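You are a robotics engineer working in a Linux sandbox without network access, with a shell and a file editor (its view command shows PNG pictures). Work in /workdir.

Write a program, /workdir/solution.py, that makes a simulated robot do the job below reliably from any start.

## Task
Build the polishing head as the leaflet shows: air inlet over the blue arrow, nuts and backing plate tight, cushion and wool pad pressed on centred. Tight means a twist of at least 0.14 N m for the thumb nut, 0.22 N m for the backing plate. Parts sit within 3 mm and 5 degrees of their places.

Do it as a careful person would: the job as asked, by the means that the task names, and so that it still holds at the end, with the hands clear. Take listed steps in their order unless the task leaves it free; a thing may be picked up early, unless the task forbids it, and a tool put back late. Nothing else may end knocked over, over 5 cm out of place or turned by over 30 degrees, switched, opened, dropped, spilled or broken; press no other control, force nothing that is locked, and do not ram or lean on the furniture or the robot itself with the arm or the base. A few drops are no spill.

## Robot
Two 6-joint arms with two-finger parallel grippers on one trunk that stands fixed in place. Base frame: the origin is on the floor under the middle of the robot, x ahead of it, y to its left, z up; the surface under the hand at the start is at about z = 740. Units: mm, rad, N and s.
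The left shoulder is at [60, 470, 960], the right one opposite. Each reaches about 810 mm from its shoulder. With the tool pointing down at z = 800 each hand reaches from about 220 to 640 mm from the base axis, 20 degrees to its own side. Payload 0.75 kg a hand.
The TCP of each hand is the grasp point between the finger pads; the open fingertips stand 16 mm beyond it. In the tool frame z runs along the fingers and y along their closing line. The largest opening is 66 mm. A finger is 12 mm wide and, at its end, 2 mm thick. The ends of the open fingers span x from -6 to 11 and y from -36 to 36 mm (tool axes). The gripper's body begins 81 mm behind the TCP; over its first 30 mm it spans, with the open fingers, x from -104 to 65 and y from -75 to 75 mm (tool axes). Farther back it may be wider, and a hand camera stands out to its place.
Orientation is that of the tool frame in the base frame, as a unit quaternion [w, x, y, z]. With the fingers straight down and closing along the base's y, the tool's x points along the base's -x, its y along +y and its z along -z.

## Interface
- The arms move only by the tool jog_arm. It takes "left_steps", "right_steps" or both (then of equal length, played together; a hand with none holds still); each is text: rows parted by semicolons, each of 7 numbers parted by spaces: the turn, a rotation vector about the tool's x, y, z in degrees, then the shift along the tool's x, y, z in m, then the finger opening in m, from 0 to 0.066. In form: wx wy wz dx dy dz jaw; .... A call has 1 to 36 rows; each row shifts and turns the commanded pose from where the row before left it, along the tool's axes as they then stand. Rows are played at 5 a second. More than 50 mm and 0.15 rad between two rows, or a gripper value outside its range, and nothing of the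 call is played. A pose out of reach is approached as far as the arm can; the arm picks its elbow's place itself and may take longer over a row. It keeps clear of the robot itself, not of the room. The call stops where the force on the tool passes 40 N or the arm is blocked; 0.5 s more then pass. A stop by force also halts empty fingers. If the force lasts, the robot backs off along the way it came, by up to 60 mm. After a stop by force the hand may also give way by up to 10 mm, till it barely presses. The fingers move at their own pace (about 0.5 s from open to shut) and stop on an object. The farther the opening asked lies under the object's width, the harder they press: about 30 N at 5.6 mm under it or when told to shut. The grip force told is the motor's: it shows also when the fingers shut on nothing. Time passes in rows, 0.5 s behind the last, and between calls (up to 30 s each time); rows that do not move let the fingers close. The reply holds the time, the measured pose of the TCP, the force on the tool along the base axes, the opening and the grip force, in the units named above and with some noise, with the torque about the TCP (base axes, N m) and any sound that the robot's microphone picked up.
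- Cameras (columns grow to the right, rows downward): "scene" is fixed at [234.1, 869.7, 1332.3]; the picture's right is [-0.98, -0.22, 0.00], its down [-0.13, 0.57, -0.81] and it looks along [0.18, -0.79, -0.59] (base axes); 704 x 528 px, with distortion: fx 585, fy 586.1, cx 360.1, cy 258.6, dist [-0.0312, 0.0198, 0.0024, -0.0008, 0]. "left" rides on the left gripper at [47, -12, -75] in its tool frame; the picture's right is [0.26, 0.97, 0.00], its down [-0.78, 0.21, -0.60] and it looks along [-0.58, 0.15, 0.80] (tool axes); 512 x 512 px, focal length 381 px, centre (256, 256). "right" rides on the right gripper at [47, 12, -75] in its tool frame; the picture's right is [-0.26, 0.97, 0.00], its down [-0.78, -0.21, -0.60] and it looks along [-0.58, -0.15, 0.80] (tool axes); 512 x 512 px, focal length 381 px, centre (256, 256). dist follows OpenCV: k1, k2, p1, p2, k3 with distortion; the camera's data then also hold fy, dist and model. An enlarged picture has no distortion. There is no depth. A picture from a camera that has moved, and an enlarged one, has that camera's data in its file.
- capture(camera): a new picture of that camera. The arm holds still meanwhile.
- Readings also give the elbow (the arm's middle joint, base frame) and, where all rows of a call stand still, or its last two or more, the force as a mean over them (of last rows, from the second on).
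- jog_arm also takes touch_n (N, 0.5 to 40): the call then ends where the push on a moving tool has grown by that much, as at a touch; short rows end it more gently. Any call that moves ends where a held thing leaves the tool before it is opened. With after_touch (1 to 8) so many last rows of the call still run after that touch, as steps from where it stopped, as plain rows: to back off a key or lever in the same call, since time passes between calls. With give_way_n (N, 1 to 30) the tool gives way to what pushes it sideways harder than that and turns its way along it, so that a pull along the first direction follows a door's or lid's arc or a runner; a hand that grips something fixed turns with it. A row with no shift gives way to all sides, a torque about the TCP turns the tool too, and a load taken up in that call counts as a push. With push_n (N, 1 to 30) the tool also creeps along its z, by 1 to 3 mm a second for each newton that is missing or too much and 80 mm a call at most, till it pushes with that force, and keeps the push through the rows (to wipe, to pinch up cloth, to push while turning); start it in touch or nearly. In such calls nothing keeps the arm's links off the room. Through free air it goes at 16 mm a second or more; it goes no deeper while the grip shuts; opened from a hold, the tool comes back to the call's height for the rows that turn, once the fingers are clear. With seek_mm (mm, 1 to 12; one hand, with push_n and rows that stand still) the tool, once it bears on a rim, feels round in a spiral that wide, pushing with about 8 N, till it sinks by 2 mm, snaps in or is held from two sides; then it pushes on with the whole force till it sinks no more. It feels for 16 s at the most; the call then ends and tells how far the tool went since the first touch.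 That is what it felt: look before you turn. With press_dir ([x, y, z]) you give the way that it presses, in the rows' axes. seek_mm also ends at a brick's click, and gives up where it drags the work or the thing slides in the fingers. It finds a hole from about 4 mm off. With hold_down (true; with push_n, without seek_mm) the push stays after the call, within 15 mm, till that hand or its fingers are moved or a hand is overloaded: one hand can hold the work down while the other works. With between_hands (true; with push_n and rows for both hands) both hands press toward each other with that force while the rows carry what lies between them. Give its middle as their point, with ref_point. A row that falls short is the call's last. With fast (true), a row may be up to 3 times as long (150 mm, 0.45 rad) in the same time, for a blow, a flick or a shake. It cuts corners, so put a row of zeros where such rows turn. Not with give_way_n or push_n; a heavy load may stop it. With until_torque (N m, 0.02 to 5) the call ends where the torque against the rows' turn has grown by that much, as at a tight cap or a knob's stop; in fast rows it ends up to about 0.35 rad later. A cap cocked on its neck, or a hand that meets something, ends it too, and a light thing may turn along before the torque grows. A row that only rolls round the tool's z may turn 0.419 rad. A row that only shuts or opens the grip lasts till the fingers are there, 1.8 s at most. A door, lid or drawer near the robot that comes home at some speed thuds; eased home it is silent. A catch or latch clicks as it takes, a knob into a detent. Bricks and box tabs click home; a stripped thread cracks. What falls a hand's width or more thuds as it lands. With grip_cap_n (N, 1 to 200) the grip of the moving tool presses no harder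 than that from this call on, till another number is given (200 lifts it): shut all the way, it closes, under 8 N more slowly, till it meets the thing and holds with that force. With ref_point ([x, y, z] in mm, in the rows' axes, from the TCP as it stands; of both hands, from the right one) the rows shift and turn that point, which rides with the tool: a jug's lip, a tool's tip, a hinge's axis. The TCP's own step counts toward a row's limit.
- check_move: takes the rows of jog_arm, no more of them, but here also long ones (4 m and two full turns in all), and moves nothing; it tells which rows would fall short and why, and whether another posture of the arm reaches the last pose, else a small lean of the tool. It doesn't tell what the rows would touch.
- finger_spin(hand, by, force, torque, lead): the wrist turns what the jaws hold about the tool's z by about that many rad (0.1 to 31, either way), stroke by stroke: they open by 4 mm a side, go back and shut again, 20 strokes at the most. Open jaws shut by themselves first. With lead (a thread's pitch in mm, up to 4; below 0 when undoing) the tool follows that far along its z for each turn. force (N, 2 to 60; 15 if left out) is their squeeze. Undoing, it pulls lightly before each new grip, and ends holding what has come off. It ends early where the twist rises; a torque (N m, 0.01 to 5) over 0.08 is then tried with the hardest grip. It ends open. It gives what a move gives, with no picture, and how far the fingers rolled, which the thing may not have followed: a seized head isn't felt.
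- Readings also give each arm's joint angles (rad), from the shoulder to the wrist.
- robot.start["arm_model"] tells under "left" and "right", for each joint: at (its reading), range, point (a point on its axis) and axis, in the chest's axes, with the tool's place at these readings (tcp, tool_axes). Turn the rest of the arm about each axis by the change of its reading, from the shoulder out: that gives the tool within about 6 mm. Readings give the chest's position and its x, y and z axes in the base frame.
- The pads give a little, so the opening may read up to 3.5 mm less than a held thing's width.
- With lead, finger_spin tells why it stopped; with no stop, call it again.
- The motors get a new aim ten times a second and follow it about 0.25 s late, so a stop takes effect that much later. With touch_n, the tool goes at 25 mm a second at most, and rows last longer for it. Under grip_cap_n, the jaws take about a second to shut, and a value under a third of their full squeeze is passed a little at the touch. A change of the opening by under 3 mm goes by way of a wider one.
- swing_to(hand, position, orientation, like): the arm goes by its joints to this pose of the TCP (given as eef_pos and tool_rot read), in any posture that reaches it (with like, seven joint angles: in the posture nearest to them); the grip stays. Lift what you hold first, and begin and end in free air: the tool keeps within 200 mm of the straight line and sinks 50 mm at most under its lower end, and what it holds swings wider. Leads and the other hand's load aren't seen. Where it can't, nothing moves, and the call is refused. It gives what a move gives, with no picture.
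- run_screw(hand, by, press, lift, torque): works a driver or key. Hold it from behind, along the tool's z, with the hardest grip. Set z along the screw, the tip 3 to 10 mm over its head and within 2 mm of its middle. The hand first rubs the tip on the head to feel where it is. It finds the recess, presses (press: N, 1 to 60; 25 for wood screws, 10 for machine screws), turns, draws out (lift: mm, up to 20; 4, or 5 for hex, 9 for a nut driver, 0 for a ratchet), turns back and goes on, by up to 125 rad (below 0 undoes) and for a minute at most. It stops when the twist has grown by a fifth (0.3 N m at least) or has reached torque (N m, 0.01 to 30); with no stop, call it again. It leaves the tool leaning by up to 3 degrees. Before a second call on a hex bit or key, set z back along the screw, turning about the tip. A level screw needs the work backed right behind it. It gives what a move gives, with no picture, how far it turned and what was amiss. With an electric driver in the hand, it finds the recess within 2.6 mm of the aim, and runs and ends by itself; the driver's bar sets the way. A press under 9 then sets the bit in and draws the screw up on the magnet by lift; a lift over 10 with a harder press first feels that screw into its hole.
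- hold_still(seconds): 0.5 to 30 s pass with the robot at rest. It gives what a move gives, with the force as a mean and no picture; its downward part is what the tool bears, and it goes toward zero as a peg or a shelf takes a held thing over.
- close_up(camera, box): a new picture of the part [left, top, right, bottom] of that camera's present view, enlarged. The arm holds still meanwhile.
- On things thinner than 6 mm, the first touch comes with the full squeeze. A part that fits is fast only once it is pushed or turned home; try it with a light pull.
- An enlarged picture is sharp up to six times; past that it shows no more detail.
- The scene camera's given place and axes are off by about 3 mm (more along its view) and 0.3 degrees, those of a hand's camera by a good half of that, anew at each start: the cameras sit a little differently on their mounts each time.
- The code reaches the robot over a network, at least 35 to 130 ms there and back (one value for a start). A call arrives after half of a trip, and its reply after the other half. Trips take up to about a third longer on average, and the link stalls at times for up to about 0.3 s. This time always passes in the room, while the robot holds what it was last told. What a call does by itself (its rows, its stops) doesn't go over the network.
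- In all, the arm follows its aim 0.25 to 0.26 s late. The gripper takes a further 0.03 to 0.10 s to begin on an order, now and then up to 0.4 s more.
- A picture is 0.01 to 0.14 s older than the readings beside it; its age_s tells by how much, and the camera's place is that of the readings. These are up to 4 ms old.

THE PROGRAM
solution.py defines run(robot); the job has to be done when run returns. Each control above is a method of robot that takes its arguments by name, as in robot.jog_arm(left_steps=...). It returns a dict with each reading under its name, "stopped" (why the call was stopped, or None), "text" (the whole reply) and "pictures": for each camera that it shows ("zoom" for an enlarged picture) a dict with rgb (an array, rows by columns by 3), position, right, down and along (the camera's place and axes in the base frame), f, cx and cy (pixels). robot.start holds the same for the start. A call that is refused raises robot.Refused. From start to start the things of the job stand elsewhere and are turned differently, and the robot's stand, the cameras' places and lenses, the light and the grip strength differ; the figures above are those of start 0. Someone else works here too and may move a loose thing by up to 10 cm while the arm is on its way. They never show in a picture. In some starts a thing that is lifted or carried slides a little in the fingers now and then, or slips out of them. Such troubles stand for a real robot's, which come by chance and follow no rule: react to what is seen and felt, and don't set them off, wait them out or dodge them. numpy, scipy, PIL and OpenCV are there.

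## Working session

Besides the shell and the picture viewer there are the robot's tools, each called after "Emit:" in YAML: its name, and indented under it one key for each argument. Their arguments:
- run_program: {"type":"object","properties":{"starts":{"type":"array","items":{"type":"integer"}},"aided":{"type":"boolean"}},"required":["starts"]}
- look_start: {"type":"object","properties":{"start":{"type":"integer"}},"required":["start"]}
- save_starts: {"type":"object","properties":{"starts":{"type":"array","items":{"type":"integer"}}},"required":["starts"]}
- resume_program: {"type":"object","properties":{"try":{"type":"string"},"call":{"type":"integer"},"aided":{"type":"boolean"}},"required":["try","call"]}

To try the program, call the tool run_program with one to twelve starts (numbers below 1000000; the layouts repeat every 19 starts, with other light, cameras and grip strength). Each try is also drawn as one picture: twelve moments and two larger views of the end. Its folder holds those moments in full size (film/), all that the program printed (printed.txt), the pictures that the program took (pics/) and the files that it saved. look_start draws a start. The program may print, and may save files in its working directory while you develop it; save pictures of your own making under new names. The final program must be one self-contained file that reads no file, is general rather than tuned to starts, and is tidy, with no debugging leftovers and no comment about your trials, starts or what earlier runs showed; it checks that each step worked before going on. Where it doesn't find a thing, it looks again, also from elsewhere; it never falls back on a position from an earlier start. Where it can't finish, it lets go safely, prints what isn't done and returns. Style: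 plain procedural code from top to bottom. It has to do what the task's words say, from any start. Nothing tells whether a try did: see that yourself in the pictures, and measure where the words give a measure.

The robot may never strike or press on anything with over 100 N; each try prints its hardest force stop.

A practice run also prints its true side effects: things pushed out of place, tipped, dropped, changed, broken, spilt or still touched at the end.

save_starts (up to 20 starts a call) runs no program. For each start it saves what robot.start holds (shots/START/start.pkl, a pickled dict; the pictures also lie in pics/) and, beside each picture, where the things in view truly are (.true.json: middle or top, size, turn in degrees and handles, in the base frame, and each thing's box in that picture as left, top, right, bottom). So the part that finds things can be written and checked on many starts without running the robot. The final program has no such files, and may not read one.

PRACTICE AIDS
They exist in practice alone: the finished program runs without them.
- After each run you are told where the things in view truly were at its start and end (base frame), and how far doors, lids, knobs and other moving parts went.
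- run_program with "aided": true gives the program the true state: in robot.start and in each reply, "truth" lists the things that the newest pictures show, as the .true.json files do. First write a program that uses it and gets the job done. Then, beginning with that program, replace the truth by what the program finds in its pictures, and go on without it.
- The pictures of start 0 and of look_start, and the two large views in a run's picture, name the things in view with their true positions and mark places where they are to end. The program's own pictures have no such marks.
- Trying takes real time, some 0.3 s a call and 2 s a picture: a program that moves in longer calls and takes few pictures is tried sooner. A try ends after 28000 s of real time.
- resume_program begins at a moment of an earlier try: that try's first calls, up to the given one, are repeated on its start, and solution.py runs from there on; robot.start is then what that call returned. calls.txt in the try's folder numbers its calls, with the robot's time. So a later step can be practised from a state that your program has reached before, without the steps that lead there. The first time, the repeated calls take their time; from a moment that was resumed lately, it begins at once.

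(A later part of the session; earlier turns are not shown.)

```bash
cd /workdir/runs; for s in 60 61 62 63 64 65; do echo "== $s"; grep -E "TEST|DROPPED|FOUND|RESULT|TROUBLE|RIGHT" 048_start$s/log.txt | sed -e "s/np.float64//g; s/np.int64//g; s/array//g" | cut -c1-215; done
```

```text
== 60
186 TEST motor calls 129
238 DROPPED motor h 95.14 tilt -40.11 [380.    0.  740.9] [([262.0, 228.0, 761.0], {'yaw': 123.0, 'tilt': 90, 'foot_top_z': [734.0, 788.0]})]
268 FOUND ('motor', 90) (([270., 223., 741.]), -147) [([262.0, 228.0, 761.0], {'yaw': 123.0, 'tilt': 90, 'foot_top_z': [734.0, 788.0]})]
268 RIGHT ('motor', 90) {'hand': 'left', 'tilt': (20), 'azimuth': (-146.74740428580293), 'spot': ([380. , -60. , 740.9]), 'yaw': (-36.74740428580293), 'cost': (7.664267928072948)}
324 RIGHT ('motor', 90) {'hand': 'right', 'spot': None, 'yaw': (-36.74740428580293), 'cost': (3.4211634032418585)}
439 FOUND motor (([380., -60., 741.]), -136) [([375.0, -67.0, 788.0], {'yaw': -46.0, 'tilt': 0, 'foot_top_z': [740.0, 837.0]})]
439 RESULT upright motor [([375.0, -67.0, 788.0], {'yaw': -46.0, 'tilt': 0, 'foot_top_z': [740.0, 837.0]})]
439 TEST nut calls 318
470 DROPPED nut h 90.97 tilt 42.37 [320.    0.  740.9] [([456.0, -220.0, 747.0], {'yaw': 58.0, 'tilt': 0, 'foot_top_z': [740.0, 754.0]}), ([391.0, 292.0, 747.0], {'yaw': -108.0, 'tilt': 0, 'foot_top_z': [740.0, 754.
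512 FOUND nut (([391., 292., 741.]), -5) [([456.0, -220.0, 747.0], {'yaw': 58.0, 'tilt': 0, 'foot_top_z': [740.0, 754.0]}), ([391.0, 292.0, 747.0], {'yaw': -108.0, 'tilt': 0, 'foot_top_z': [740.0, 754.0]}), ([354.0,
512 RESULT upright nut [([456.0, -220.0, 747.0], {'yaw': 58.0, 'tilt': 0, 'foot_top_z': [740.0, 754.0]}), ([391.0, 292.0, 747.0], {'yaw': -108.0, 'tilt': 0, 'foot_top_z': [740.0, 754.0]}), ([354.0, -101.0, 747.0], {
512 TEST guard calls 386
548 DROPPED guard h 100.39 tilt -26.88 [320.   60.  740.9] [([351.0, 93.0, 748.0], {'yaw': -87.0, 'tilt': 0, 'foot_top_z': [740.0, 757.0]})]
595 FOUND guard (([350.,  93., 741.]), -2) [([351.0, 93.0, 748.0], {'yaw': -87.0, 'tilt': 0, 'foot_top_z': [740.0, 757.0]})]
595 RESULT upright guard [([351.0, 93.0, 748.0], {'yaw': -87.0, 'tilt': 0, 'foot_top_z': [740.0, 757.0]})]
595 TEST plate calls 458
629 DROPPED plate h 116.76 tilt 40.13 [320.    0.  740.9] [([287.0, 75.0, 755.0], {'yaw': 3.0, 'tilt': 180, 'foot_top_z': [740.0, 770.0]})]
678 FOUND plate (([288.,  78., 741.]), 75) [([287.0, 75.0, 755.0], {'yaw': 3.0, 'tilt': 180, 'foot_top_z': [740.0, 770.0]})]
678 RESULT upright plate [([287.0, 75.0, 755.0], {'yaw': 3.0, 'tilt': 180, 'foot_top_z': [740.0, 770.0]})]
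678 TEST nut calls 536
678 TEST cushion calls 536
714 DROPPED cushion h 115.47 tilt 54.96 [320.    0.  740.9] [([363.0, 18.0, 746.0], {'yaw': -132.0, 'tilt': 0, 'foot_top_z': [740.0, 752.0]})]
760 FOUND cushion (([362.,  18., 741.]), -4) [([363.0, 18.0, 746.0], {'yaw': -132.0, 'tilt': 0, 'foot_top_z': [740.0, 752.0]})]
760 RESULT upright cushion [([363.0, 18.0, 746.0], {'yaw': -132.0, 'tilt': 0, 'foot_top_z': [740.0, 752.0]})]
760 TEST pad calls 610
796 DROPPED pad h 111.08 tilt -40.34 [320.  180.  740.9] [([272.0, 22.0, 749.0], {'yaw': 163.0, 'tilt': 0, 'foot_top_z': [740.0, 758.0]})]
841 FOUND pad (([271.,  24., 741.]), 3) [([272.0, 22.0, 749.0], {'yaw': 163.0, 'tilt': 0, 'foot_top_z': [740.0, 758.0]})]
841 RESULT upright pad [([272.0, 22.0, 749.0], {'yaw': 163.0, 'tilt': 0, 'foot_top_z': [740.0, 758.0]})]
841 TEST clamp calls 684
878 DROPPED clamp h 92.99 tilt 54.37 [320.  240.  740.9] [([413.0, 135.0, 752.0], {'yaw': 49.0, 'tilt': 174, 'foot_top_z': [736.0, 768.0]})]
1056 FOUND clamp None [([413.0, 135.0, 752.0], {'yaw': 49.0, 'tilt': 174, 'foot_top_z': [736.0, 768.0]})]
1056 RESULT lost clamp
== 61
217 TEST motor calls 150
252 DROPPED motor h 72.18 tilt 50.11 [320.     0.   741.45] [([296.0, 15.0, 761.0], {'yaw': -178.0, 'tilt': 90, 'foot_top_z': [734.0, 788.0]})]
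283 FOUND ('motor', 90) (([307.,  19., 741.]), -88) [([296.0, 15.0, 761.0], {'yaw': -178.0, 'tilt': 90, 'foot_top_z': [734.0, 788.0]})]
283 RIGHT ('motor', 90) {'hand': 'right', 'tilt': (0), 'azimuth': (91.7349128077072), 'spot': ([ 440.  , -240.  ,  741.45]), 'yaw': (111.7349128077072), 'cost': (7.089711531021466)}
343 RIGHT ('motor', 90) {'hand': 'right', 'spot': None, 'yaw': (111.7349128077072), 'cost': (3.205344789139834)}
370 TROUBLE the right arm was stopped: stopped in row 5 (right hand): the held thing left the tool; the commanded pose is now the measured one
399 FOUND ('motor', 90) (([ 441., -238.,  741.]), 117) [([445.0, -231.0, 761.0], {'yaw': 28.0, 'tilt': 90, 'foot_top_z': [734.0, 788.0]})]
399 RIGHT ('motor', 90) {'hand': 'right', 'spot': None, 'yaw': (117.48972899935686), 'cost': (3.345984235124616)}
480 FOUND motor (([ 439., -239.,  741.]), 19) [([445.0, -236.0, 788.0], {'yaw': 110.0, 'tilt': 0, 'foot_top_z': [740.0, 837.0]})]
480 RESULT upright motor [([445.0, -236.0, 788.0], {'yaw': 110.0, 'tilt': 0, 'foot_top_z': [740.0, 837.0]})]
480 TEST nut calls 370
512 DROPPED nut h 109.98 tilt 28.5 [320.     0.   741.45] [([381.0, 115.0, 747.0], {'yaw': -173.0, 'tilt': 0, 'foot_top_z': [740.0, 754.0]}), ([567.0, 81.0, 747.0], {'yaw': -134.0, 'tilt': 0, 'foot_top_z': [740.0, 7
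548 FOUND nut (([570.,  81., 741.]), -1) [([381.0, 115.0, 747.0], {'yaw': -173.0, 'tilt': 0, 'foot_top_z': [740.0, 754.0]}), ([567.0, 81.0, 747.0], {'yaw': -134.0, 'tilt': 0, 'foot_top_z': [740.0, 754.0]}), ([361.0,
548 RESULT upright nut [([381.0, 115.0, 747.0], {'yaw': -173.0, 'tilt': 0, 'foot_top_z': [740.0, 754.0]}), ([567.0, 81.0, 747.0], {'yaw': -134.0, 'tilt': 0, 'foot_top_z': [740.0, 754.0]}), ([361.0, 89.0, 747.0], {'y
548 TEST guard calls 434
592 DROPPED guard h 117.02 tilt -32.61 [320.     0.   741.45] [([313.0, 5.0, 748.0], {'yaw': -173.0, 'tilt': 0, 'foot_top_z': [740.0, 757.0]})]
634 FOUND guard (([315.,   5., 741.]), 10) [([313.0, 5.0, 748.0], {'yaw': -173.0, 'tilt': 0, 'foot_top_z': [740.0, 757.0]})]
634 RESULT upright guard [([313.0, 5.0, 748.0], {'yaw': -173.0, 'tilt': 0, 'foot_top_z': [740.0, 757.0]})]
634 TEST plate calls 507
666 DROPPED plate h 94.67 tilt 41.86 [320.   240.   741.45] [([198.0, 296.0, 758.0], {'yaw': -179.0, 'tilt': 53, 'foot_top_z': [720.0, 796.0]})]
883 FOUND plate None [([198.0, 296.0, 758.0], {'yaw': -179.0, 'tilt': 53, 'foot_top_z': [720.0, 796.0]})]
883 RESULT lost plate
883 TEST nut calls 726
927 DROPPED nut h 75.79 tilt 47.4 [320.   180.   741.45] [([321.0, 190.0, 747.0], {'yaw': -146.0, 'tilt': 0, 'foot_top_z': [740.0, 754.0]}), ([567.0, 81.0, 747.0], {'yaw': -134.0, 'tilt': 0, 'foot_top_z': [740.0, 75
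971 FOUND nut (([569.,  79., 741.]), -3) [([321.0, 190.0, 747.0], {'yaw': -146.0, 'tilt': 0, 'foot_top_z': [740.0, 754.0]}), ([567.0, 81.0, 747.0], {'yaw': -134.0, 'tilt': 0, 'foot_top_z': [740.0, 754.0]}), ([361.0,
971 RESULT upright nut [([321.0, 190.0, 747.0], {'yaw': -146.0, 'tilt': 0, 'foot_top_z': [740.0, 754.0]}), ([567.0, 81.0, 747.0], {'yaw': -134.0, 'tilt': 0, 'foot_top_z': [740.0, 754.0]}), ([361.0, 89.0, 747.0], {'y
971 TEST cushion calls 801
977 TROUBLE the cushion is not where it was
1003 TROUBLE the left arm was stopped: stopped in row 11 (left hand): the force on the tool passed its limit at 40 N (the readings are from after the stop); the commanded pose is now the measured one
1008 RESULT trouble cushion the left arm was stopped: stopped in row 11 (left hand): the force on the tool passed its limit at 40 N (the readings are from after the stop); the commanded pose is now the measured one
1008 TEST pad calls 831
1083 DROPPED pad h 118.03 tilt 28.55 [380.   -60.   741.45] [([383.0, -54.0, 749.0], {'yaw': 15.0, 'tilt': 0, 'foot_top_z': [740.0, 758.0]})]
1118 FOUND pad (([386., -53., 741.]), 28) [([383.0, -54.0, 749.0], {'yaw': 15.0, 'tilt': 0, 'foot_top_z': [740.0, 758.0]})]
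1118 RESULT upright pad [([383.0, -54.0, 749.0], {'yaw': 15.0, 'tilt': 0, 'foot_top_z': [740.0, 758.0]})]
1118 TEST clamp calls 940
1146 TROUBLE the left arm was stopped: stopped in row 15 (left hand): the held thing left the tool; the commanded pose is now the measured one
1222 DROPPED clamp h 75.15 tilt -27.98 [ 320.   -180.    741.45] [([291.0, -107.0, 749.0], {'yaw': -44.0, 'tilt': 0, 'foot_top_z': [740.0, 759.0]})]
1258 FOUND clamp (([ 286., -113.,  741.]), 46) [([291.0, -107.0, 749.0], {'yaw': -44.0, 'tilt': 0, 'foot_top_z': [740.0, 759.0]})]
1258 RESULT upright clamp [([291.0, -107.0, 749.0], {'yaw': -44.0, 'tilt': 0, 'foot_top_z': [740.0, 759.0]})]
== 62
181 TEST motor calls 127
221 DROPPED motor h 86.05 tilt 36.39 [440.   180.   741.43] [([378.0, 165.0, 761.0], {'yaw': -122.0, 'tilt': 90, 'foot_top_z': [734.0, 788.0]})]
270 FOUND ('motor', 90) (([381., 172., 741.]), -33) [([378.0, 165.0, 761.0], {'yaw': -122.0, 'tilt': 90, 'foot_top_z': [734.0, 788.0]})]
270 RIGHT ('motor', 90) {'hand': 'left', 'tilt': (0), 'azimuth': (-32.71176109867342), 'spot': ([440.  , 180.  , 741.43]), 'yaw': (247.28823890132657), 'cost': (6.726776240948162)}
323 RIGHT ('motor', 90) {'hand': 'left', 'spot': None, 'yaw': (-112.71176109867342), 'cost': (3.248589620295845)}
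441 FOUND motor (([441., 181., 741.]), 148) [([433.0, 190.0, 788.0], {'yaw': -121.0, 'tilt': 0, 'foot_top_z': [740.0, 837.0]})]
441 RESULT upright motor [([433.0, 190.0, 788.0], {'yaw': -121.0, 'tilt': 0, 'foot_top_z': [740.0, 837.0]})]
441 TEST nut calls 348
474 DROPPED nut h 108.79 tilt -28.24 [380.     0.   741.43] [([522.0, -140.0, 747.0], {'yaw': 135.0, 'tilt': 0, 'foot_top_z': [740.0, 754.0]}), ([340.0, -87.0, 747.0], {'yaw': 85.0, 'tilt': 0, 'foot_top_z': [740.0, 
572 FOUND nut (([337., -88., 741.]), -8) [([522.0, -140.0, 747.0], {'yaw': 135.0, 'tilt': 0, 'foot_top_z': [740.0, 754.0]}), ([340.0, -87.0, 747.0], {'yaw': 85.0, 'tilt': 0, 'foot_top_z': [740.0, 754.0]}), ([528.0, 
572 RESULT upright nut [([522.0, -140.0, 747.0], {'yaw': 135.0, 'tilt': 0, 'foot_top_z': [740.0, 754.0]}), ([340.0, -87.0, 747.0], {'yaw': 85.0, 'tilt': 0, 'foot_top_z': [740.0, 754.0]}), ([528.0, -93.0, 747.0], {'y
572 TEST guard calls 478
586 TROUBLE the guard is not where it was
722 TROUBLE the fingers landed on something
726 RESULT trouble guard the fingers landed on something
726 TEST plate calls 611
761 DROPPED plate h 81.43 tilt 33.14 [ 440.   -180.    741.43] [([471.0, -148.0, 758.0], {'yaw': 131.0, 'tilt': 50, 'foot_top_z': [728.0, 788.0]})]
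809 FOUND ('plate', 51) (([ 472., -147.,  741.]), -139) [([471.0, -148.0, 758.0], {'yaw': 131.0, 'tilt': 50, 'foot_top_z': [728.0, 788.0]})]
809 RIGHT ('plate', 51) {'hand': 'right', 'tilt': (0), 'azimuth': (41.13327378638638), 'spot': ([ 440.  , -180.  ,  741.43]), 'yaw': (101.13327378638638), 'cost': (5.473251668705855)}
858 RIGHT ('plate', 51) {'hand': 'right', 'spot': None, 'yaw': (101.13327378638638), 'cost': (1.3560696492197781)}
956 FOUND plate (([ 433., -178.,  741.]), -13) [([438.0, -175.0, 755.0], {'yaw': 19.0, 'tilt': 0, 'foot_top_z': [740.0, 770.0]})]
956 RESULT upright plate [([438.0, -175.0, 755.0], {'yaw': 19.0, 'tilt': 0, 'foot_top_z': [740.0, 770.0]})]
956 TEST nut calls 832
987 DROPPED nut h 89.84 tilt 35.18 [320.     0.   741.43] [([313.0, -8.0, 747.0], {'yaw': 75.0, 'tilt': 0, 'foot_top_z': [740.0, 754.0]}), ([340.0, -87.0, 747.0], {'yaw': 85.0, 'tilt': 0, 'foot_top_z': [740.0, 754.0
1034 FOUND nut (([310.,  -9., 741.]), 0) [([313.0, -8.0, 747.0], {'yaw': 75.0, 'tilt': 0, 'foot_top_z': [740.0, 754.0]}), ([340.0, -87.0, 747.0], {'yaw': 85.0, 'tilt': 0, 'foot_top_z': [740.0, 754.0]}), ([528.0, -93
1034 RESULT upright nut [([313.0, -8.0, 747.0], {'yaw': 75.0, 'tilt': 0, 'foot_top_z': [740.0, 754.0]}), ([340.0, -87.0, 747.0], {'yaw': 85.0, 'tilt': 0, 'foot_top_z': [740.0, 754.0]}), ([528.0, -93.0, 747.0], {'yaw
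1034 TEST cushion calls 912
1066 DROPPED cushion h 116.52 tilt 45.33 [ 320.   -180.    741.43] [([329.0, -176.0, 746.0], {'yaw': -38.0, 'tilt': 0, 'foot_top_z': [740.0, 752.0]})]
1086 TROUBLE the right arm was stopped: stopped in row 12 (right hand): the force on the tool passed its limit at 54 N (the readings are from after the stop); the commanded pose is now the measured one
1116 TROUBLE the right arm was stopped: stopped in row 15 (right hand): the force on the tool passed its limit at 40 N (the readings are from after the stop); the commanded pose is now the measured one
1295 FOUND cushion None [([329.0, -176.0, 746.0], {'yaw': -38.0, 'tilt': 0, 'foot_top_z': [740.0, 752.0]})]
1295 RESULT lost cushion
1295 TEST pad calls 1164
1459 TEST clamp calls 1332
1470 TROUBLE the fingers landed on something
1484 TROUBLE the fingers landed on something
1486 RESULT trouble clamp the fingers landed on something
== 63
217 TEST motor calls 150
256 DROPPED motor h 93.88 tilt 51.57 [320.   -60.   740.36] [([388.0, -17.0, 761.0], {'yaw': 146.0, 'tilt': 90, 'foot_top_z': [734.0, 788.0]})]
287 FOUND ('motor', 90) (([397., -15., 740.]), -123) [([388.0, -17.0, 761.0], {'yaw': 146.0, 'tilt': 90, 'foot_top_z': [734.0, 788.0]})]
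287 RIGHT ('motor', 90) {'hand': 'right', 'tilt': (4), 'azimuth': (57.01734228088223), 'spot': ([ 380.  , -240.  ,  740.36]), 'yaw': (117.01734228088223), 'cost': (7.12080764622514)}
348 RIGHT ('motor', 90) {'hand': 'right', 'spot': None, 'yaw': (117.01734228088223), 'cost': (3.2980131524244465)}
439 FOUND motor (([ 380., -243.,  740.]), 18) [([386.0, -243.0, 788.0], {'yaw': 107.0, 'tilt': 0, 'foot_top_z': [740.0, 837.0]})]
439 RESULT upright motor [([386.0, -243.0, 788.0], {'yaw': 107.0, 'tilt': 0, 'foot_top_z': [740.0, 837.0]})]
439 TEST nut calls 325
469 DROPPED nut h 115.19 tilt 48.06 [320.     0.   740.36] [([455.0, -68.0, 747.0], {'yaw': 22.0, 'tilt': 0, 'foot_top_z': [740.0, 754.0]}), ([344.0, 52.0, 747.0], {'yaw': -140.0, 'tilt': 0, 'foot_top_z': [740.0, 75
516 FOUND nut (([455., -65., 740.]), -1) [([455.0, -68.0, 747.0], {'yaw': 22.0, 'tilt': 0, 'foot_top_z': [740.0, 754.0]}), ([344.0, 52.0, 747.0], {'yaw': -140.0, 'tilt': 0, 'foot_top_z': [740.0, 754.0]}), ([301.0, 2
516 RESULT upright nut [([455.0, -68.0, 747.0], {'yaw': 22.0, 'tilt': 0, 'foot_top_z': [740.0, 754.0]}), ([344.0, 52.0, 747.0], {'yaw': -140.0, 'tilt': 0, 'foot_top_z': [740.0, 754.0]}), ([301.0, 212.0, 747.0], {'ya
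516 TEST guard calls 394
551 DROPPED guard h 98.18 tilt 27.12 [320.     0.   740.36] [([334.0, -19.0, 748.0], {'yaw': 52.0, 'tilt': 0, 'foot_top_z': [740.0, 757.0]})]
595 FOUND ('guard', 180) (([333., -17., 740.]), -1) [([334.0, -19.0, 748.0], {'yaw': 52.0, 'tilt': 0, 'foot_top_z': [740.0, 757.0]})]
595 RIGHT ('guard', 180) {'hand': 'left', 'tilt': (4), 'azimuth': (288.60670866754515), 'spot': ([380.  , 240.  , 740.36]), 'yaw': (38.60670866754515), 'cost': (9.714476042094471)}
632 RIGHT ('guard', 180) {'hand': 'left', 'spot': None, 'yaw': (38.606708667545156), 'cost': (6.686816287838151)}
642 TROUBLE the guard is not where it was
694 FOUND guard (([382., 242., 740.]), 2) [([384.0, 238.0, 748.0], {'yaw': 93.0, 'tilt': 0, 'foot_top_z': [740.0, 757.0]})]
694 RESULT upright guard [([384.0, 238.0, 748.0], {'yaw': 93.0, 'tilt': 0, 'foot_top_z': [740.0, 757.0]})]
694 TEST plate calls 545
730 DROPPED plate h 70.57 tilt 49.04 [320.     0.   740.36] [([282.0, -73.0, 755.0], {'yaw': -124.0, 'tilt': 180, 'foot_top_z': [740.0, 770.0]})]
782 FOUND plate (([281., -70., 740.]), 71) [([282.0, -73.0, 755.0], {'yaw': -124.0, 'tilt': 180, 'foot_top_z': [740.0, 770.0]})]
782 RESULT upright plate [([282.0, -73.0, 755.0], {'yaw': -124.0, 'tilt': 180, 'foot_top_z': [740.0, 770.0]})]
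782 TEST nut calls 625
822 DROPPED nut h 80.25 tilt 44.73 [320.     0.   740.36] [([455.0, -68.0, 747.0], {'yaw': 22.0, 'tilt': 0, 'foot_top_z': [740.0, 754.0]}), ([316.0, -7.0, 747.0], {'yaw': -121.0, 'tilt': 0, 'foot_top_z': [740.0, 754
872 FOUND nut (([454., -65., 740.]), -1) [([455.0, -68.0, 747.0], {'yaw': 22.0, 'tilt': 0, 'foot_top_z': [740.0, 754.0]}), ([316.0, -7.0, 747.0], {'yaw': -121.0, 'tilt': 0, 'foot_top_z': [740.0, 754.0]}), ([301.0, 2
872 RESULT upright nut [([455.0, -68.0, 747.0], {'yaw': 22.0, 'tilt': 0, 'foot_top_z': [740.0, 754.0]}), ([316.0, -7.0, 747.0], {'yaw': -121.0, 'tilt': 0, 'foot_top_z': [740.0, 754.0]}), ([301.0, 212.0, 747.0], {'ya
872 TEST cushion calls 702
910 DROPPED cushion h 77.53 tilt -34.8 [320.    60.   740.36] [([331.0, 64.0, 746.0], {'yaw': -97.0, 'tilt': 0, 'foot_top_z': [740.0, 752.0]})]
966 FOUND cushion (([330.,  67., 740.]), -8) [([331.0, 64.0, 746.0], {'yaw': -97.0, 'tilt': 0, 'foot_top_z': [740.0, 752.0]})]
966 RESULT upright cushion [([331.0, 64.0, 746.0], {'yaw': -97.0, 'tilt': 0, 'foot_top_z': [740.0, 752.0]})]
966 TEST pad calls 784
984 TROUBLE the fingers landed on something
999 TROUBLE the fingers landed on something
1004 RESULT trouble pad the fingers landed on something
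1004 TEST clamp calls 807
1048 DROPPED clamp h 79.4 tilt -32.1 [ 380.   -120.    740.36] [([345.0, -44.0, 755.0], {'yaw': -63.0, 'tilt': 13, 'foot_top_z': [732.0, 778.0]})]
1243 FOUND clamp None [([345.0, -44.0, 755.0], {'yaw': -63.0, 'tilt': 13, 'foot_top_z': [732.0, 778.0]})]
1243 RESULT lost clamp
== 64
211 TEST motor calls 156
250 DROPPED motor h 91.11 tilt 38.81 [320.   120.   741.02] [([314.0, -3.0, 761.0], {'yaw': -87.0, 'tilt': 90, 'foot_top_z': [734.0, 788.0]})]
278 FOUND ('motor', 90) (([312.,   3., 741.]), 2) [([314.0, -3.0, 761.0], {'yaw': -87.0, 'tilt': 90, 'foot_top_z': [734.0, 788.0]})]
278 RIGHT ('motor', 90) {'hand': 'right', 'tilt': (0), 'azimuth': (2.0993952350311043), 'spot': ([ 440.  , -180.  ,  741.02]), 'yaw': (322.0993952350311), 'cost': (7.0255294065665534)}
324 RIGHT ('motor', 90) {'hand': 'right', 'spot': None, 'yaw': (-37.90060476496889), 'cost': (3.2619388381845544)}
425 FOUND motor (([ 439., -181.,  741.]), -137) [([430.0, -184.0, 788.0], {'yaw': -47.0, 'tilt': 0, 'foot_top_z': [740.0, 837.0]})]
425 RESULT upright motor [([430.0, -184.0, 788.0], {'yaw': -47.0, 'tilt': 0, 'foot_top_z': [740.0, 837.0]})]
425 TEST nut calls 335
466 DROPPED nut h 75.83 tilt -49.15 [380.    60.   741.02] [([310.0, 237.0, 747.0], {'yaw': 85.0, 'tilt': 0, 'foot_top_z': [740.0, 754.0]}), ([237.0, 42.0, 747.0], {'yaw': -42.0, 'tilt': 0, 'foot_top_z': [740.0, 754
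528 FOUND nut (([240.,  39., 741.]), -4) [([310.0, 237.0, 747.0], {'yaw': 85.0, 'tilt': 0, 'foot_top_z': [740.0, 754.0]}), ([237.0, 42.0, 747.0], {'yaw': -42.0, 'tilt': 0, 'foot_top_z': [740.0, 754.0]}), ([588.0, -1
528 RESULT upright nut [([310.0, 237.0, 747.0], {'yaw': 85.0, 'tilt': 0, 'foot_top_z': [740.0, 754.0]}), ([237.0, 42.0, 747.0], {'yaw': -42.0, 'tilt': 0, 'foot_top_z': [740.0, 754.0]}), ([588.0, -19.0, 747.0], {'yaw
528 TEST guard calls 428
563 DROPPED guard h 108.63 tilt 33.8 [320.     0.   741.02] [([341.0, -34.0, 748.0], {'yaw': 127.0, 'tilt': 0, 'foot_top_z': [740.0, 757.0]})]
604 FOUND guard (([342., -37., 741.]), 19) [([341.0, -34.0, 748.0], {'yaw': 127.0, 'tilt': 0, 'foot_top_z': [740.0, 757.0]})]
604 RESULT upright guard [([341.0, -34.0, 748.0], {'yaw': 127.0, 'tilt': 0, 'foot_top_z': [740.0, 757.0]})]
604 TEST plate calls 500
614 TROUBLE the right arm was stopped: stopped in row 27 (right hand): the force on the tool passed its limit at 40 N (the readings are from after the stop); the commanded pose is now the measured one
648 DROPPED plate h 103.03 tilt 47.28 [320.    60.   741.02] [([315.0, -92.0, 758.0], {'yaw': -4.0, 'tilt': 53, 'foot_top_z': [720.0, 796.0]})]
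690 FOUND ('plate', 51) (([ 320., -101.,  741.]), 117) [([315.0, -92.0, 758.0], {'yaw': -4.0, 'tilt': 53, 'foot_top_z': [720.0, 796.0]})]
690 RIGHT ('plate', 51) {'hand': 'right', 'spot': None, 'yaw': (117.07273236070728), 'cost': (1.5406571946029313)}
696 TROUBLE the plate is not where it was
751 FOUND ('plate', 51) (([322., -98., 741.]), 115) [([315.0, -92.0, 758.0], {'yaw': -4.0, 'tilt': 53, 'foot_top_z': [720.0, 796.0]})]
751 RIGHT ('plate', 51) {'hand': 'right', 'spot': None, 'yaw': (115.38503471370248), 'cost': (1.5947926476400485)}
760 TROUBLE the plate is not where it was
804 FOUND ('plate', 51) (([ 320., -101.,  741.]), 117) [([315.0, -92.0, 758.0], {'yaw': -4.0, 'tilt': 53, 'foot_top_z': [720.0, 796.0]})]
804 RIGHT ('plate', 51) {'hand': 'right', 'spot': None, 'yaw': (117.22511237824051), 'cost': (1.528962824681636)}
810 TROUBLE the plate is not where it was
813 RESULT trouble plate the plate is not where it was
813 TEST nut calls 707
818 TROUBLE the nut is not where it was
901 TROUBLE the right arm was stopped: stopped in row 4 (right hand): the force on the tool passed its limit at 59 N (the readings are from after the stop); the commanded pose is now the measured one
906 RESULT trouble nut the right arm was stopped: stopped in row 4 (right hand): the force on the tool passed its limit at 59 N (the readings are from after the stop); the commanded pose is now the measured one
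906 TEST cushion calls 796
952 DROPPED cushion h 76.78 tilt -44.41 [320.    60.   741.02] [([336.0, 90.0, 746.0], {'yaw': 86.0, 'tilt': 0, 'foot_top_z': [740.0, 752.0]})]
996 FOUND cushion (([339.,  87., 741.]), -17) [([336.0, 90.0, 746.0], {'yaw': 86.0, 'tilt': 0, 'foot_top_z': [740.0, 752.0]})]
996 RESULT upright cushion [([336.0, 90.0, 746.0], {'yaw': 86.0, 'tilt': 0, 'foot_top_z': [740.0, 752.0]})]
996 TEST pad calls 866
1032 DROPPED pad h 80.5 tilt 47.34 [ 320.   -120.    741.02] [([319.0, -121.0, 764.0], {'yaw': 112.0, 'tilt': 44, 'foot_top_z': [737.0, 791.0]})]
1177 FOUND pad None [([319.0, -121.0, 764.0], {'yaw': 112.0, 'tilt': 44, 'foot_top_z': [737.0, 791.0]})]
1177 RESULT lost pad
1177 TEST clamp calls 1014
1208 DROPPED clamp h 119.56 tilt -29.5 [440.   -60.   741.02] [([369.0, 29.0, 749.0], {'yaw': 114.0, 'tilt': 0, 'foot_top_z': [740.0, 759.0]})]
1242 FOUND clamp (([381.,  30., 741.]), 84) [([369.0, 29.0, 749.0], {'yaw': 114.0, 'tilt': 0, 'foot_top_z': [740.0, 759.0]})]
1242 RESULT upright clamp [([369.0, 29.0, 749.0], {'yaw': 114.0, 'tilt': 0, 'foot_top_z': [740.0, 759.0]})]
== 65
204 TEST motor calls 146
252 DROPPED motor h 97.53 tilt -46.85 [320.  180.  741.8] [([392.0, 74.0, 761.0], {'yaw': 172.0, 'tilt': 90, 'foot_top_z': [734.0, 788.0]})]
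307 FOUND ('motor', 90) (([387.,  85., 742.]), -97) [([392.0, 74.0, 761.0], {'yaw': 172.0, 'tilt': 90, 'foot_top_z': [734.0, 788.0]})]
307 RIGHT ('motor', 90) {'hand': 'left', 'tilt': (0), 'azimuth': (-97.12987868191044), 'spot': ([380. , 240. , 741.8]), 'yaw': (242.87012131808956), 'cost': (7.124852428363069)}
348 RIGHT ('motor', 90) {'hand': 'left', 'spot': None, 'yaw': (-117.12987868191043), 'cost': (3.287509104828329)}
430 FOUND motor (([379., 240., 742.]), -20) [([387.0, 231.0, 788.0], {'yaw': 69.0, 'tilt': 0, 'foot_top_z': [740.0, 837.0]})]
430 RESULT upright motor [([387.0, 231.0, 788.0], {'yaw': 69.0, 'tilt': 0, 'foot_top_z': [740.0, 837.0]})]
430 TEST nut calls 333
463 DROPPED nut h 96.05 tilt 50.67 [320.    0.  741.8] [([316.0, 0.0, 747.0], {'yaw': -89.0, 'tilt': 0, 'foot_top_z': [740.0, 754.0]}), ([493.0, -180.0, 747.0], {'yaw': 84.0, 'tilt': 0, 'foot_top_z': [740.0, 754.0]}
531 FOUND nut (([ 500., -174.,  742.]), 7) [([316.0, 0.0, 747.0], {'yaw': -89.0, 'tilt': 0, 'foot_top_z': [740.0, 754.0]}), ([493.0, -180.0, 747.0], {'yaw': 84.0, 'tilt': 0, 'foot_top_z': [740.0, 754.0]}), ([628.0, 
531 RESULT upright nut [([316.0, 0.0, 747.0], {'yaw': -89.0, 'tilt': 0, 'foot_top_z': [740.0, 754.0]}), ([493.0, -180.0, 747.0], {'yaw': 84.0, 'tilt': 0, 'foot_top_z': [740.0, 754.0]}), ([628.0, -203.0, 747.0], {'ya
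531 TEST guard calls 422
559 DROPPED guard h 106.67 tilt 47.72 [320.  120.  741.8] [([326.0, 102.0, 748.0], {'yaw': 61.0, 'tilt': 0, 'foot_top_z': [740.0, 757.0]})]
604 FOUND guard (([329., 107., 742.]), -4) [([326.0, 102.0, 748.0], {'yaw': 61.0, 'tilt': 0, 'foot_top_z': [740.0, 757.0]})]
604 RESULT upright guard [([326.0, 102.0, 748.0], {'yaw': 61.0, 'tilt': 0, 'foot_top_z': [740.0, 757.0]})]
604 TEST plate calls 495
616 TROUBLE the fingers landed on something
631 TROUBLE the fingers landed on something
635 RESULT trouble plate the fingers landed on something
635 TEST nut calls 519
648 TROUBLE the nut is not where it was
726 TROUBLE the nut is not where it was
729 RESULT trouble nut the nut is not where it was
729 TEST cushion calls 594
733 TROUBLE the cushion is not where it was
800 TROUBLE the right arm was stopped: stopped in row 6 (right hand): the force on the tool passed its limit at 53 N (the readings are from after the stop); the commanded pose is now the measured one
805 RESULT trouble cushion the right arm was stopped: stopped in row 6 (right hand): the force on the tool passed its limit at 53 N (the readings are from after the stop); the commanded pose is now the measured one
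805 TEST pad calls 664
837 DROPPED pad h 76.08 tilt 28.54 [320.  -60.  741.8] [([319.0, -58.0, 749.0], {'yaw': 109.0, 'tilt': 0, 'foot_top_z': [740.0, 758.0]})]
901 FOUND pad (([324., -53., 742.]), 8) [([319.0, -58.0, 749.0], {'yaw': 109.0, 'tilt': 0, 'foot_top_z': [740.0, 758.0]})]
901 RESULT upright pad [([319.0, -58.0, 749.0], {'yaw': 109.0, 'tilt': 0, 'foot_top_z': [740.0, 758.0]})]
901 TEST clamp calls 753
940 DROPPED clamp h 85.42 tilt -25.45 [ 320.  -180.   741.8] [([302.0, -131.0, 755.0], {'yaw': -134.0, 'tilt': 14, 'foot_top_z': [732.0, 779.0]})]
1089 FOUND clamp None [([302.0, -131.0, 755.0], {'yaw': -134.0, 'tilt': 14, 'foot_top_z': [732.0, 779.0]})]
1089 RESULT lost clamp
```

```bash
cd /workdir/runs; grep -c HEADING 048_start*/log.txt; grep -E "HEADING|STOPPED" 048_start*/log.txt | cut -c1-200 | head -60
```

```text
048_start60/log.txt:0
048_start61/log.txt:6
048_start62/log.txt:83
048_start63/log.txt:4
048_start64/log.txt:15
048_start65/log.txt:6
048_start66/log.txt:8
048_start67/log.txt:13
048_start68/log.txt:16
048_start69/log.txt:23
048_start70/log.txt:1
048_start71/log.txt:15
048_start61/log.txt:370 STOPPED jog_arm stopped in row 5 (right hand): the held thing left the tool; the commanded  | 0.0 [ 437.45 -232.95  790.04]
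048_start61/log.txt:930 HEADING 1.35
048_start61/log.txt:952 HEADING -2.62
048_start61/log.txt:979 HEADING 1.46
048_start61/log.txt:982 HEADING 1.99
048_start61/log.txt:995 HEADING -1.31
048_start61/log.txt:999 HEADING 2.4
048_start61/log.txt:1003 STOPPED jog_arm stopped in row 11 (left hand): the force on the tool passed its limit at 40 | 64.3 [643.43 262.68 765.7 ]
048_start61/log.txt:1146 STOPPED jog_arm stopped in row 15 (left hand): the held thing left the tool; the commanded  | 0.1 [400.54 289.76 798.73]
048_start62/log.txt:391 HEADING -43.57
048_start62/log.txt:395 HEADING -37.87
048_start62/log.txt:402 HEADING -40.71
048_start62/log.txt:406 HEADING -27.69
048_start62/log.txt:524 HEADING -21.71
048_start62/log.txt:528 HEADING 58.06
048_start62/log.txt:532 HEADING 51.78
048_start62/log.txt:538 HEADING 38.96
048_start62/log.txt:542 HEADING 40.46
048_start62/log.txt:547 HEADING 34.94
048_start62/log.txt:551 HEADING 31.86
048_start62/log.txt:556 HEADING 25.24
048_start62/log.txt:560 HEADING 19.47
048_start62/log.txt:579 HEADING 7.34
048_start62/log.txt:588 HEADING 1.16
048_start62/log.txt:614 HEADING -49.89
048_start62/log.txt:623 HEADING -44.67
048_start62/log.txt:660 HEADING -38.91
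048_start62/log.txt:664 HEADING -35.52
048_start62/log.txt:667 HEADING -30.17
048_start62/log.txt:675 HEADING -24.37
048_start62/log.txt:678 HEADING -18.6
048_start62/log.txt:683 HEADING -12.83
048_start62/log.txt:687 HEADING -7.57
048_start62/log.txt:706 HEADING -8.08
048_start62/log.txt:723 STOPPED hold_still stopped (left hand): the force on the tool passed its limit at 40 N (the re | 65.3 [322.81 312.74 756.21]
048_start62/log.txt:726 HEADING -4.56
048_start62/log.txt:1077 HEADING 11.73
048_start62/log.txt:1081 HEADING -8.63
048_start62/log.txt:1086 STOPPED jog_arm stopped in row 12 (right hand): the force on the tool passed its limit at 5 | 65.2 [ 426.3  -386.59  763.75]
048_start62/log.txt:1099 HEADING -9.18
048_start62/log.txt:1102 HEADING -19.48
048_start62/log.txt:1107 HEADING -13.67
048_start62/log.txt:1111 HEADING -8.65
048_start62/log.txt:1116 STOPPED jog_arm stopped in row 15 (right hand): the force on the tool passed its limit at 4 | 61.9 [ 459.21 -829.82  765.83]
048_start62/log.txt:1124 HEADING -73.96
048_start62/log.txt:1132 HEADING -80.09
048_start62/log.txt:1148 HEADING -74.27
048_start62/log.txt:1163 HEADING -70.52
048_start62/log.txt:1170 HEADING 73.93
048_start62/log.txt:1174 HEADING 68.18
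048_start62/log.txt:1177 HEADING 37.25
048_start62/log.txt:1181 HEADING 35.3
048_start62/log.txt:1183 HEADING -64.55
048_start62/log.txt:1187 HEADING -36.21
048_start62/log.txt:1195 HEADING -98.7
048_start62/log.txt:1198 HEADING -108.34
048_start62/log.txt:1200 HEADING -52.58
048_start62/log.txt:1207 HEADING -51.56
048_start62/log.txt:1213 HEADING -11.87
048_start62/log.txt:1219 HEADING -11.61
```

```bash
cd /workdir/runs; awk '$1>=440 && $1<=730 || /fit/' 048_start62/log.txt | sed -n '/TEST nut calls 348/,/TEST plate/p' | grep -v "   low" | sed -e "s/np.float64//g; s/np.int64//g; s/array//g" | cut -c1-170 | head -150
```

```text
441 TEST nut calls 348
448 SOUND right joints allow a turn about the tool's z of: [2.967, -2.967]
     fit 67 call 351 0.91 n101 [-0.41  2.05 -0.29 -0.03  0.01  0.  ]
449 pick nut 0.91 [-0.41  2.05 -0.29 -0.03  0.01  0.  ]
450 SOUND right joints allow a turn about the tool's z of: [2.967, -2.967]
451 SOUND right joints allow a turn about the tool's z of: [2.967, -2.967]
451    reach [ 0.2   1.1   1.38  0.3  -0.21 -0.03] [-6.6, -5.3, 1.7]
452 SOUND right joints allow a turn about the tool's z of: [2.967, -2.967]
452    reach [-0.49 -0.19 -1.16  0.08  0.1   0.07] [-2.7, -2.1, 1.3]
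453 SOUND right joints allow a turn about the tool's z of: [2.967, -2.967]
453    reach [-0.95 -0.26  0.23  0.08  0.1   0.08] [-3.0, -2.1, 1.5]
454 SOUND right joints allow a turn about the tool's z of: [2.967, -2.967]
454    reach [-1.2  -1.91 -1.05 -0.21  0.24  0.18] [0.9, -0.2, 1.5]
454 SOUND right joints allow a turn about the tool's z of: [2.967, -2.967]
454    reach [ 0.87 -0.99  1.25  0.09 -0.27  0.21] [-3.5, -3.3, 1.2]
455 SOUND right joints allow a turn about the tool's z of: [2.967, -2.967]
456 SOUND right joints allow a turn about the tool's z of: [2.967, -2.967]
457 SOUND right joints allow a turn about the tool's z of: [2.967, -2.967]
458 SOUND right joints allow a turn about the tool's z of: [2.967, -2.967]
458 grasp [ 0.56  0.2   1.59  0.3  -0.56  0.08]
459 SOUND right joints allow a turn about the tool's z of: [2.967, -2.967]
459 width 18.7 32.9 [ 0.26  1.1   1.82  0.53 -0.48  0.02]
461 SOUND right joints allow a turn about the tool's z of: [2.967, -2.967]
     fit 68 call 365 0.93 n73 [-1.   -0.71 -0.94  0.14 -0.17 -0.02]
462 held nut 0.93 18.7 [ 0.23 -0.79 -0.12  0.21 -0.02 -0.03]
466 SOUND right joints allow a turn about the tool's z of: [3.142, -2.967]
470 SOUND right joints allow a turn about the tool's z of: [2.967, -2.967]
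471 SOUND right joints allow a turn about the tool's z of: [2.967, -2.967]
471 SOUND heard: thud
474 DROPPED nut h 108.79 tilt -28.24 [380.     0.   741.43] [([522.0, -140.0, 747.0], {'yaw': 135.0, 'tilt': 0, 'foot_top_z': [740.0, 754.0]}), ([340.0, -87.0, 747.0], {'
476 SOUND right joints allow a turn about the tool's z of: [2.967, -2.967]
479 SOUND right joints allow a turn about the tool's z of: [2.967, -3.142]
     fit 69 call 376 0.00 n0 [0. 0. 0. 0. 0. 0.]
481 identify motor [352.13  27.78 741.43] 0.0 -0.0
     fit 70 call 378 0.00 n0 [ -2.85   5.4   -0.33  -0.    -0.   -30.  ]
482 identify ('motor', 90) [352.13  27.78 741.43] 0.0 -30.0
     fit 71 call 380 0.84 n101 [-0.68 -1.3   0.37  0.2  -0.27 -7.79]
483 identify nut [337.45 -86.43 741.43] 0.84 -7.79
     fit 72 call 382 0.28 n133 [  -0.17   -0.84   -0.25   -0.02   -0.11 -106.39]
485 identify ('nut', 90) [337.45 -86.43 741.43] 0.28 -106.39
     fit 73 call 384 0.41 n123 [-0.84 -1.4   0.06  0.1  -0.15 -1.72]
486 identify ('nut', 180) [337.45 -86.43 741.43] 0.41 -1.72
     fit 74 call 386 0.88 n101 [ -1.19  -1.48   0.44   0.03  -0.17 -11.43]
487 identify nut [ 518.98 -142.02  741.43] 0.88 -11.43
     fit 75 call 388 0.29 n114 [-1.64 -1.69 -0.44  0.    0.04  3.63]
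488 identify ('nut', 90) [ 518.98 -142.02  741.43] 0.29 3.63
     fit 76 call 390 0.35 n124 [ 1.26 -1.53 -0.63  0.09  0.06 10.68]
490 identify ('nut', 180) [ 518.98 -142.02  741.43] 0.35 10.68
     fit 77 call 392 0.89 n102 [ -0.96  -1.9    0.73   0.11  -0.16 -17.98]
491 identify nut [525.79 -95.6  741.43] 0.89 -17.98
     fit 78 call 394 0.35 n113 [-1.43 -2.15 -0.16 -0.    0.07 16.04]
492 identify ('nut', 90) [525.79 -95.6  741.43] 0.35 16.04
     fit 79 call 396 0.36 n123 [ 1.14 -1.45 -1.09 -0.09  0.06 19.2 ]
494 identify ('nut', 180) [525.79 -95.6  741.43] 0.36 19.2
     fit 80 call 398 0.78 n96 [ 0.52 -2.88 -0.87  0.    0.01 14.29]
495 identify pad [ 375.75 -104.31  741.43] 0.78 14.29
497 SOUND right joints allow a turn about the tool's z of: [2.793, -3.142]
     fit 81 call 403 0.00 n0 [0. 0. 0. 0. 0. 0.]
499 identify motor [194.67  75.52 741.43] 0.0 -0.0
     fit 82 call 405 0.10 n67 [  17.23  -23.13   -0.06    0.36    1.6  -165.9 ]
500 identify ('motor', 90) [194.67  75.52 741.43] 0.1 -165.92
     fit 83 call 407 0.60 n212 [ 1.35 -4.08  0.15  0.09 -0.02  3.05]
502 mark 149.02
     fit 84 call 409 0.74 n225 [ 0.01  0.64  0.48  0.05  0.01 -1.58]
503 identify motor [439.68 185.86 741.43] 0.74 147.44
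     fit 85 call 411 0.22 n177 [  19.84   20.32    0.58   -0.53    0.89 -126.7 ]
504 identify ('motor', 90) [439.68 185.86 741.43] 0.22 -126.7
     fit 86 call 413 0.80 n256 [ 2.46  1.31 -0.78 -0.18 -0.08 71.72]
506 identify clamp [303.46  76.39 741.43] 0.8 71.72
     fit 87 call 415 0.97 n171 [-1.6  -5.17  0.51  0.11 -0.09 -6.74]
508 identify guard [461.56 356.88 741.43] 0.97 -6.74
512 SOUND right joints allow a turn about the tool's z of: [2.793, -3.142]
     fit 88 call 420 0.03 n135 [-10.34  -3.13  -0.24  -0.     0.01  -0.1 ]
514 identify plate [ 831.83 -458.03  741.43] 0.03 -0.1
     fit 89 call 422 0.85 n120 [ -0.34  -1.01   1.12   0.02  -0.36 -21.11]
515 identify cushion [ 472.47 -456.02  741.43] 0.85 -21.11
517 SOUND right joints allow a turn about the tool's z of: [2.793, -3.142]
     fit 90 call 427 0.07 n130 [ 6.68  1.22  0.16 -0.03 -0.01 -0.67]
519 identify plate [ 843.98 -440.65  741.43] 0.07 -0.67
     fit 91 call 429 0.08 n118 [ 7.27 -1.42  0.49  0.06 -0.03 -5.56]
521 identify plate [858.6  -94.13 741.43] 0.08 -5.56
524 SOUND right joints allow a turn about the tool's z of: [2.967, -2.967]
524 HEADING -21.71
525 SOUND left joints allow a turn about the tool's z of: [2.443, -3.491]
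526 SOUND left hand out of reach, approached as far as the arm can: row 1 (row 1: joint 5 at its end (1 is at the shoulder); short by 10.0 mm and 0.0 rad)
526 SOUND left joints allow a turn about the tool's z of: [2.443, -3.491]
     fit 92 call 436 0.07 n132 [-0.51  0.9   0.03 -0.01  0.   -0.48]
528 identify plate [ 502.22 1300.    741.43] 0.07 -0.48
528 HEADING 58.06
529 SOUND left joints allow a turn about the tool's z of: [2.443, -3.665]
531 SOUND left joints allow a turn about the tool's z of: [2.618, -3.316]
532 HEADING 51.78
533 SOUND left joints allow a turn about the tool's z of: [2.443, -3.491]
536 SOUND left hand out of reach, approached as far as the arm can: row 12 (row 12: joint 5 at its end (1 is at the shoulder); short by 6.0 mm and 0.017 rad)
536 SOUND left joints allow a turn about the tool's z of: [2.269, -3.665]
     fit 93 call 446 0.15 n132 [-1.47  8.77  0.2   0.   -0.04 -2.45]
538 identify plate [ 522.77 1279.04  741.43] 0.15 -2.45
538 HEADING 38.96
539 SOUND left joints allow a turn about the tool's z of: [2.269, -3.84]
540 SOUND left hand out of reach, approached as far as the arm can: row 2 (row 2: joint 5 at its end (1 is at the shoulder); short by 24.0 mm and 0.017 rad)
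540 SOUND left joints allow a turn about the tool's z of: [2.269, -3.84]
     fit 94 call 452 0.16 n131 [-2.91  8.2   0.07  0.01  0.02  0.15]
542 identify plate [ 522.89 1277.07  741.43] 0.16 0.15
542 HEADING 40.46
543 SOUND left joints allow a turn about the tool's z of: [2.094, -3.84]
546 SOUND left joints allow a turn about the tool's z of: [3.316, -2.618]
547 HEADING 34.94
548 SOUND left joints allow a turn about the tool's z of: [3.142, -2.793]
550 SOUND left hand out of reach, approached as far as the arm can: row 5 (row 5: joint 5 at its end (1 is at the shoulder); short by 20.0 mm and 0.035 rad)
550 SOUND left joints allow a turn about the tool's z of: [3.665, -2.269]
551 HEADING 31.86
552 SOUND left joints allow a turn about the tool's z of: [0.0, 0.0]
554 SOUND left hand out of reach, approached as far as the arm can: row 11 (row 11: joint 5 at its end (1 is at the shoulder); short by 6.0 mm and 0.017 rad)
554 SOUND left joints allow a turn about the tool's z of: [2.793, -3.142]
556 HEADING 25.24
556 SOUND left joints allow a turn about the tool's z of: [2.793, -3.316]
558 SOUND left joints allow a turn about the tool's z of: [2.967, -2.967]
     fit 95 call 470 0.11 n133 [-8.21  0.99  0.04  0.02 -0.03 -1.99]
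560 identify plate [ 511.43 1293.02  741.43] 0.11 -1.99
560 HEADING 19.47
562 SOUND left joints allow a turn about the tool's z of: [2.967, -3.142]
563 SOUND left hand out of reach, approached as far as the arm can: row 6 (row 6: joint 5 at its end (1 is at the shoulder); short by 33.0 mm and 0.017 rad)
563 SOUND left joints allow a turn about the tool's z of: [2.443, -3.665]
570 SOUND right joints allow a turn about the tool's z of: [3.84, -2.094]
     fit 96 call 477 0.63 n119 [-0.09 -0.15 -0.21  0.06 -0.17  5.88]
572 identify plate [ 583.77 -208.97  741.43] 0.63 5.88
572 FOUND nut (([337., -88., 741.]), -8) [([522.0, -140.0, 747.0], {'yaw': 135.0, 'tilt': 0, 'foot_top_z': [740.0, 754.0]}), ([340.0, -87.0, 747.0], {'yaw': 85.0, 'tilt':
572 RESULT upright nut [([522.0, -140.0, 747.0], {'yaw': 135.0, 'tilt': 0, 'foot_top_z': [740.0, 754.0]}), ([340.0, -87.0, 747.0], {'yaw': 85.0, 'tilt': 0, 'foot_top_z': 
572 TEST guard calls 478
579 SOUND right joints allow a turn about the tool's z of: [2.967, -2.967]
579 HEADING 7.34
580 SOUND left joints allow a turn about the tool's z of: [2.269, -3.665]
584 SOUND left joints allow a turn about the tool's z of: [2.443, -3.665]
     fit 97 call 483 0.00 n0 [0. 0. 0. 0. 0. 0.]
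586 pick guard 0.0 [ 0.  0.  0. -0.  0.  0.]
586 TROUBLE the guard is not where it was
588 SOUND left joints allow a turn about the tool's z of: [2.443, -3.665]
588 HEADING 1.16
589 SOUND left joints allow a turn about the tool's z of: [2.269, -3.665]
593 SOUND left joints allow a turn about the tool's z of: [2.793, -3.316]
     fit 98 call 491 0.41 n18 [16.58 10.04  0.33 -0.    0.01 -0.77]
595 identify motor [624.46 630.61 741.43] 0.18 -0.77
     fit 99 call 493 0.52 n63 [ -1.35   6.09   0.01  -0.52  -2.52 179.09]
596 identify ('motor', 90) [624.46 630.61 741.43] 0.52 179.1
     fit 100 call 495 0.09 n275 [-1.8  12.83 -0.19 -0.1   0.06 39.5 ]
598 identify clamp [876.47 446.09 741.43] 0.09 39.5
     fit 101 call 497 0.30 n102 [-2.63 -0.01 -0.11 -0.05  0.04  1.93]
599 identify nut [548.66 960.56 741.43] 0.3 1.93
     fit 102 call 499 0.36 n132 [ -2.06  -5.56   0.49  -0.29  -2.77 166.14]
601 identify ('nut', 90) [548.66 960.56 741.43] 0.36 166.17
```

```bash
cd /workdir/runs; sed -n '/^323 RIGHT/,/^441 FOUND/p' 048_start62/log.txt | grep -v "   low\|   reach\|joints allow\|identify\|  fit" | sed -e "s/np.float64//g; s/np.int64//g; s/array//g" | cut -c1-220 | head -40; grep -h "out of reach" 048_start*/log.txt | sed -e 's/.*(row [0-9]*: //; s/; short.*//' | sort | uniq -c; grep -l swing_to ../dev/*.py
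```

```text
323 RIGHT ('motor', 90) {'hand': 'left', 'spot': None, 'yaw': (-112.71176109867342), 'cost': (3.248589620295845)}
329 pick ('motor', 90) 0.76 [-0.68  1.27 -0.91 -0.    0.09  0.33]
342 grasp [ 0.19 -0.46  2.02  0.01  0.03  0.35]
343 width 44.0 33.4 [ 0.16 -0.7   1.95 -0.26 -0.1   0.52]
345 draw in []
346 held ('motor', 90) 0.71 44.0 [-0.7  -0.11  1.1  -0.38  0.43 -0.29]
362 held ('motor', 90) 0.68 44.0 [ 0.17 -0.05 -0.1   0.1   0.28  0.08]
370 rest ('motor', 90) 1.27
373 open [-0.64  0.18 -0.   -0.3   0.18 -0.03] [-0.9, 1.0, -0.7]
379 SOUND left hand out of reach, approached as far as the arm can: row 16 (row 16: joint 5 at its end (1 is at the shoulder); short by 7.0 mm and 0.087 rad)
381 mark 147.93
391 HEADING -43.57
395 HEADING -37.87
400 SOUND left hand out of reach, approached as far as the arm can: row 12 (row 12: joint 5 at its end (1 is at the shoulder); short by 9.0 mm and 0.035 rad)
402 HEADING -40.71
404 SOUND left hand out of reach, approached as far as the arm can: row 2 (row 2: joint 5 at its end (1 is at the shoulder); short by 39.0 mm and 0.035 rad)
406 HEADING -27.69
441 FOUND motor (([441., 181., 741.]), 148) [([433.0, 190.0, 788.0], {'yaw': -121.0, 'tilt': 0, 'foot_top_z': [740.0, 837.0]})]
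      8 joint 2 at its end (1 is at the shoulder)
      1 joint 2, 3 at its end (1 is at the shoulder)
      3 joint 2, 5 at its end (1 is at the shoulder)
      1 joint 3 at its end (1 is at the shoulder)
      8 joint 4 at its end (1 is at the shoulder)
      1 joint 4, 6 at its end (1 is at the shoulder)
     47 joint 5 at its end (1 is at the shoulder)
      9 joint 6 at its end (1 is at the shoulder)
     17 the arm can't take that pose from this posture
     31 the arm is stretched
     41 the arm would meet the robot's body
```

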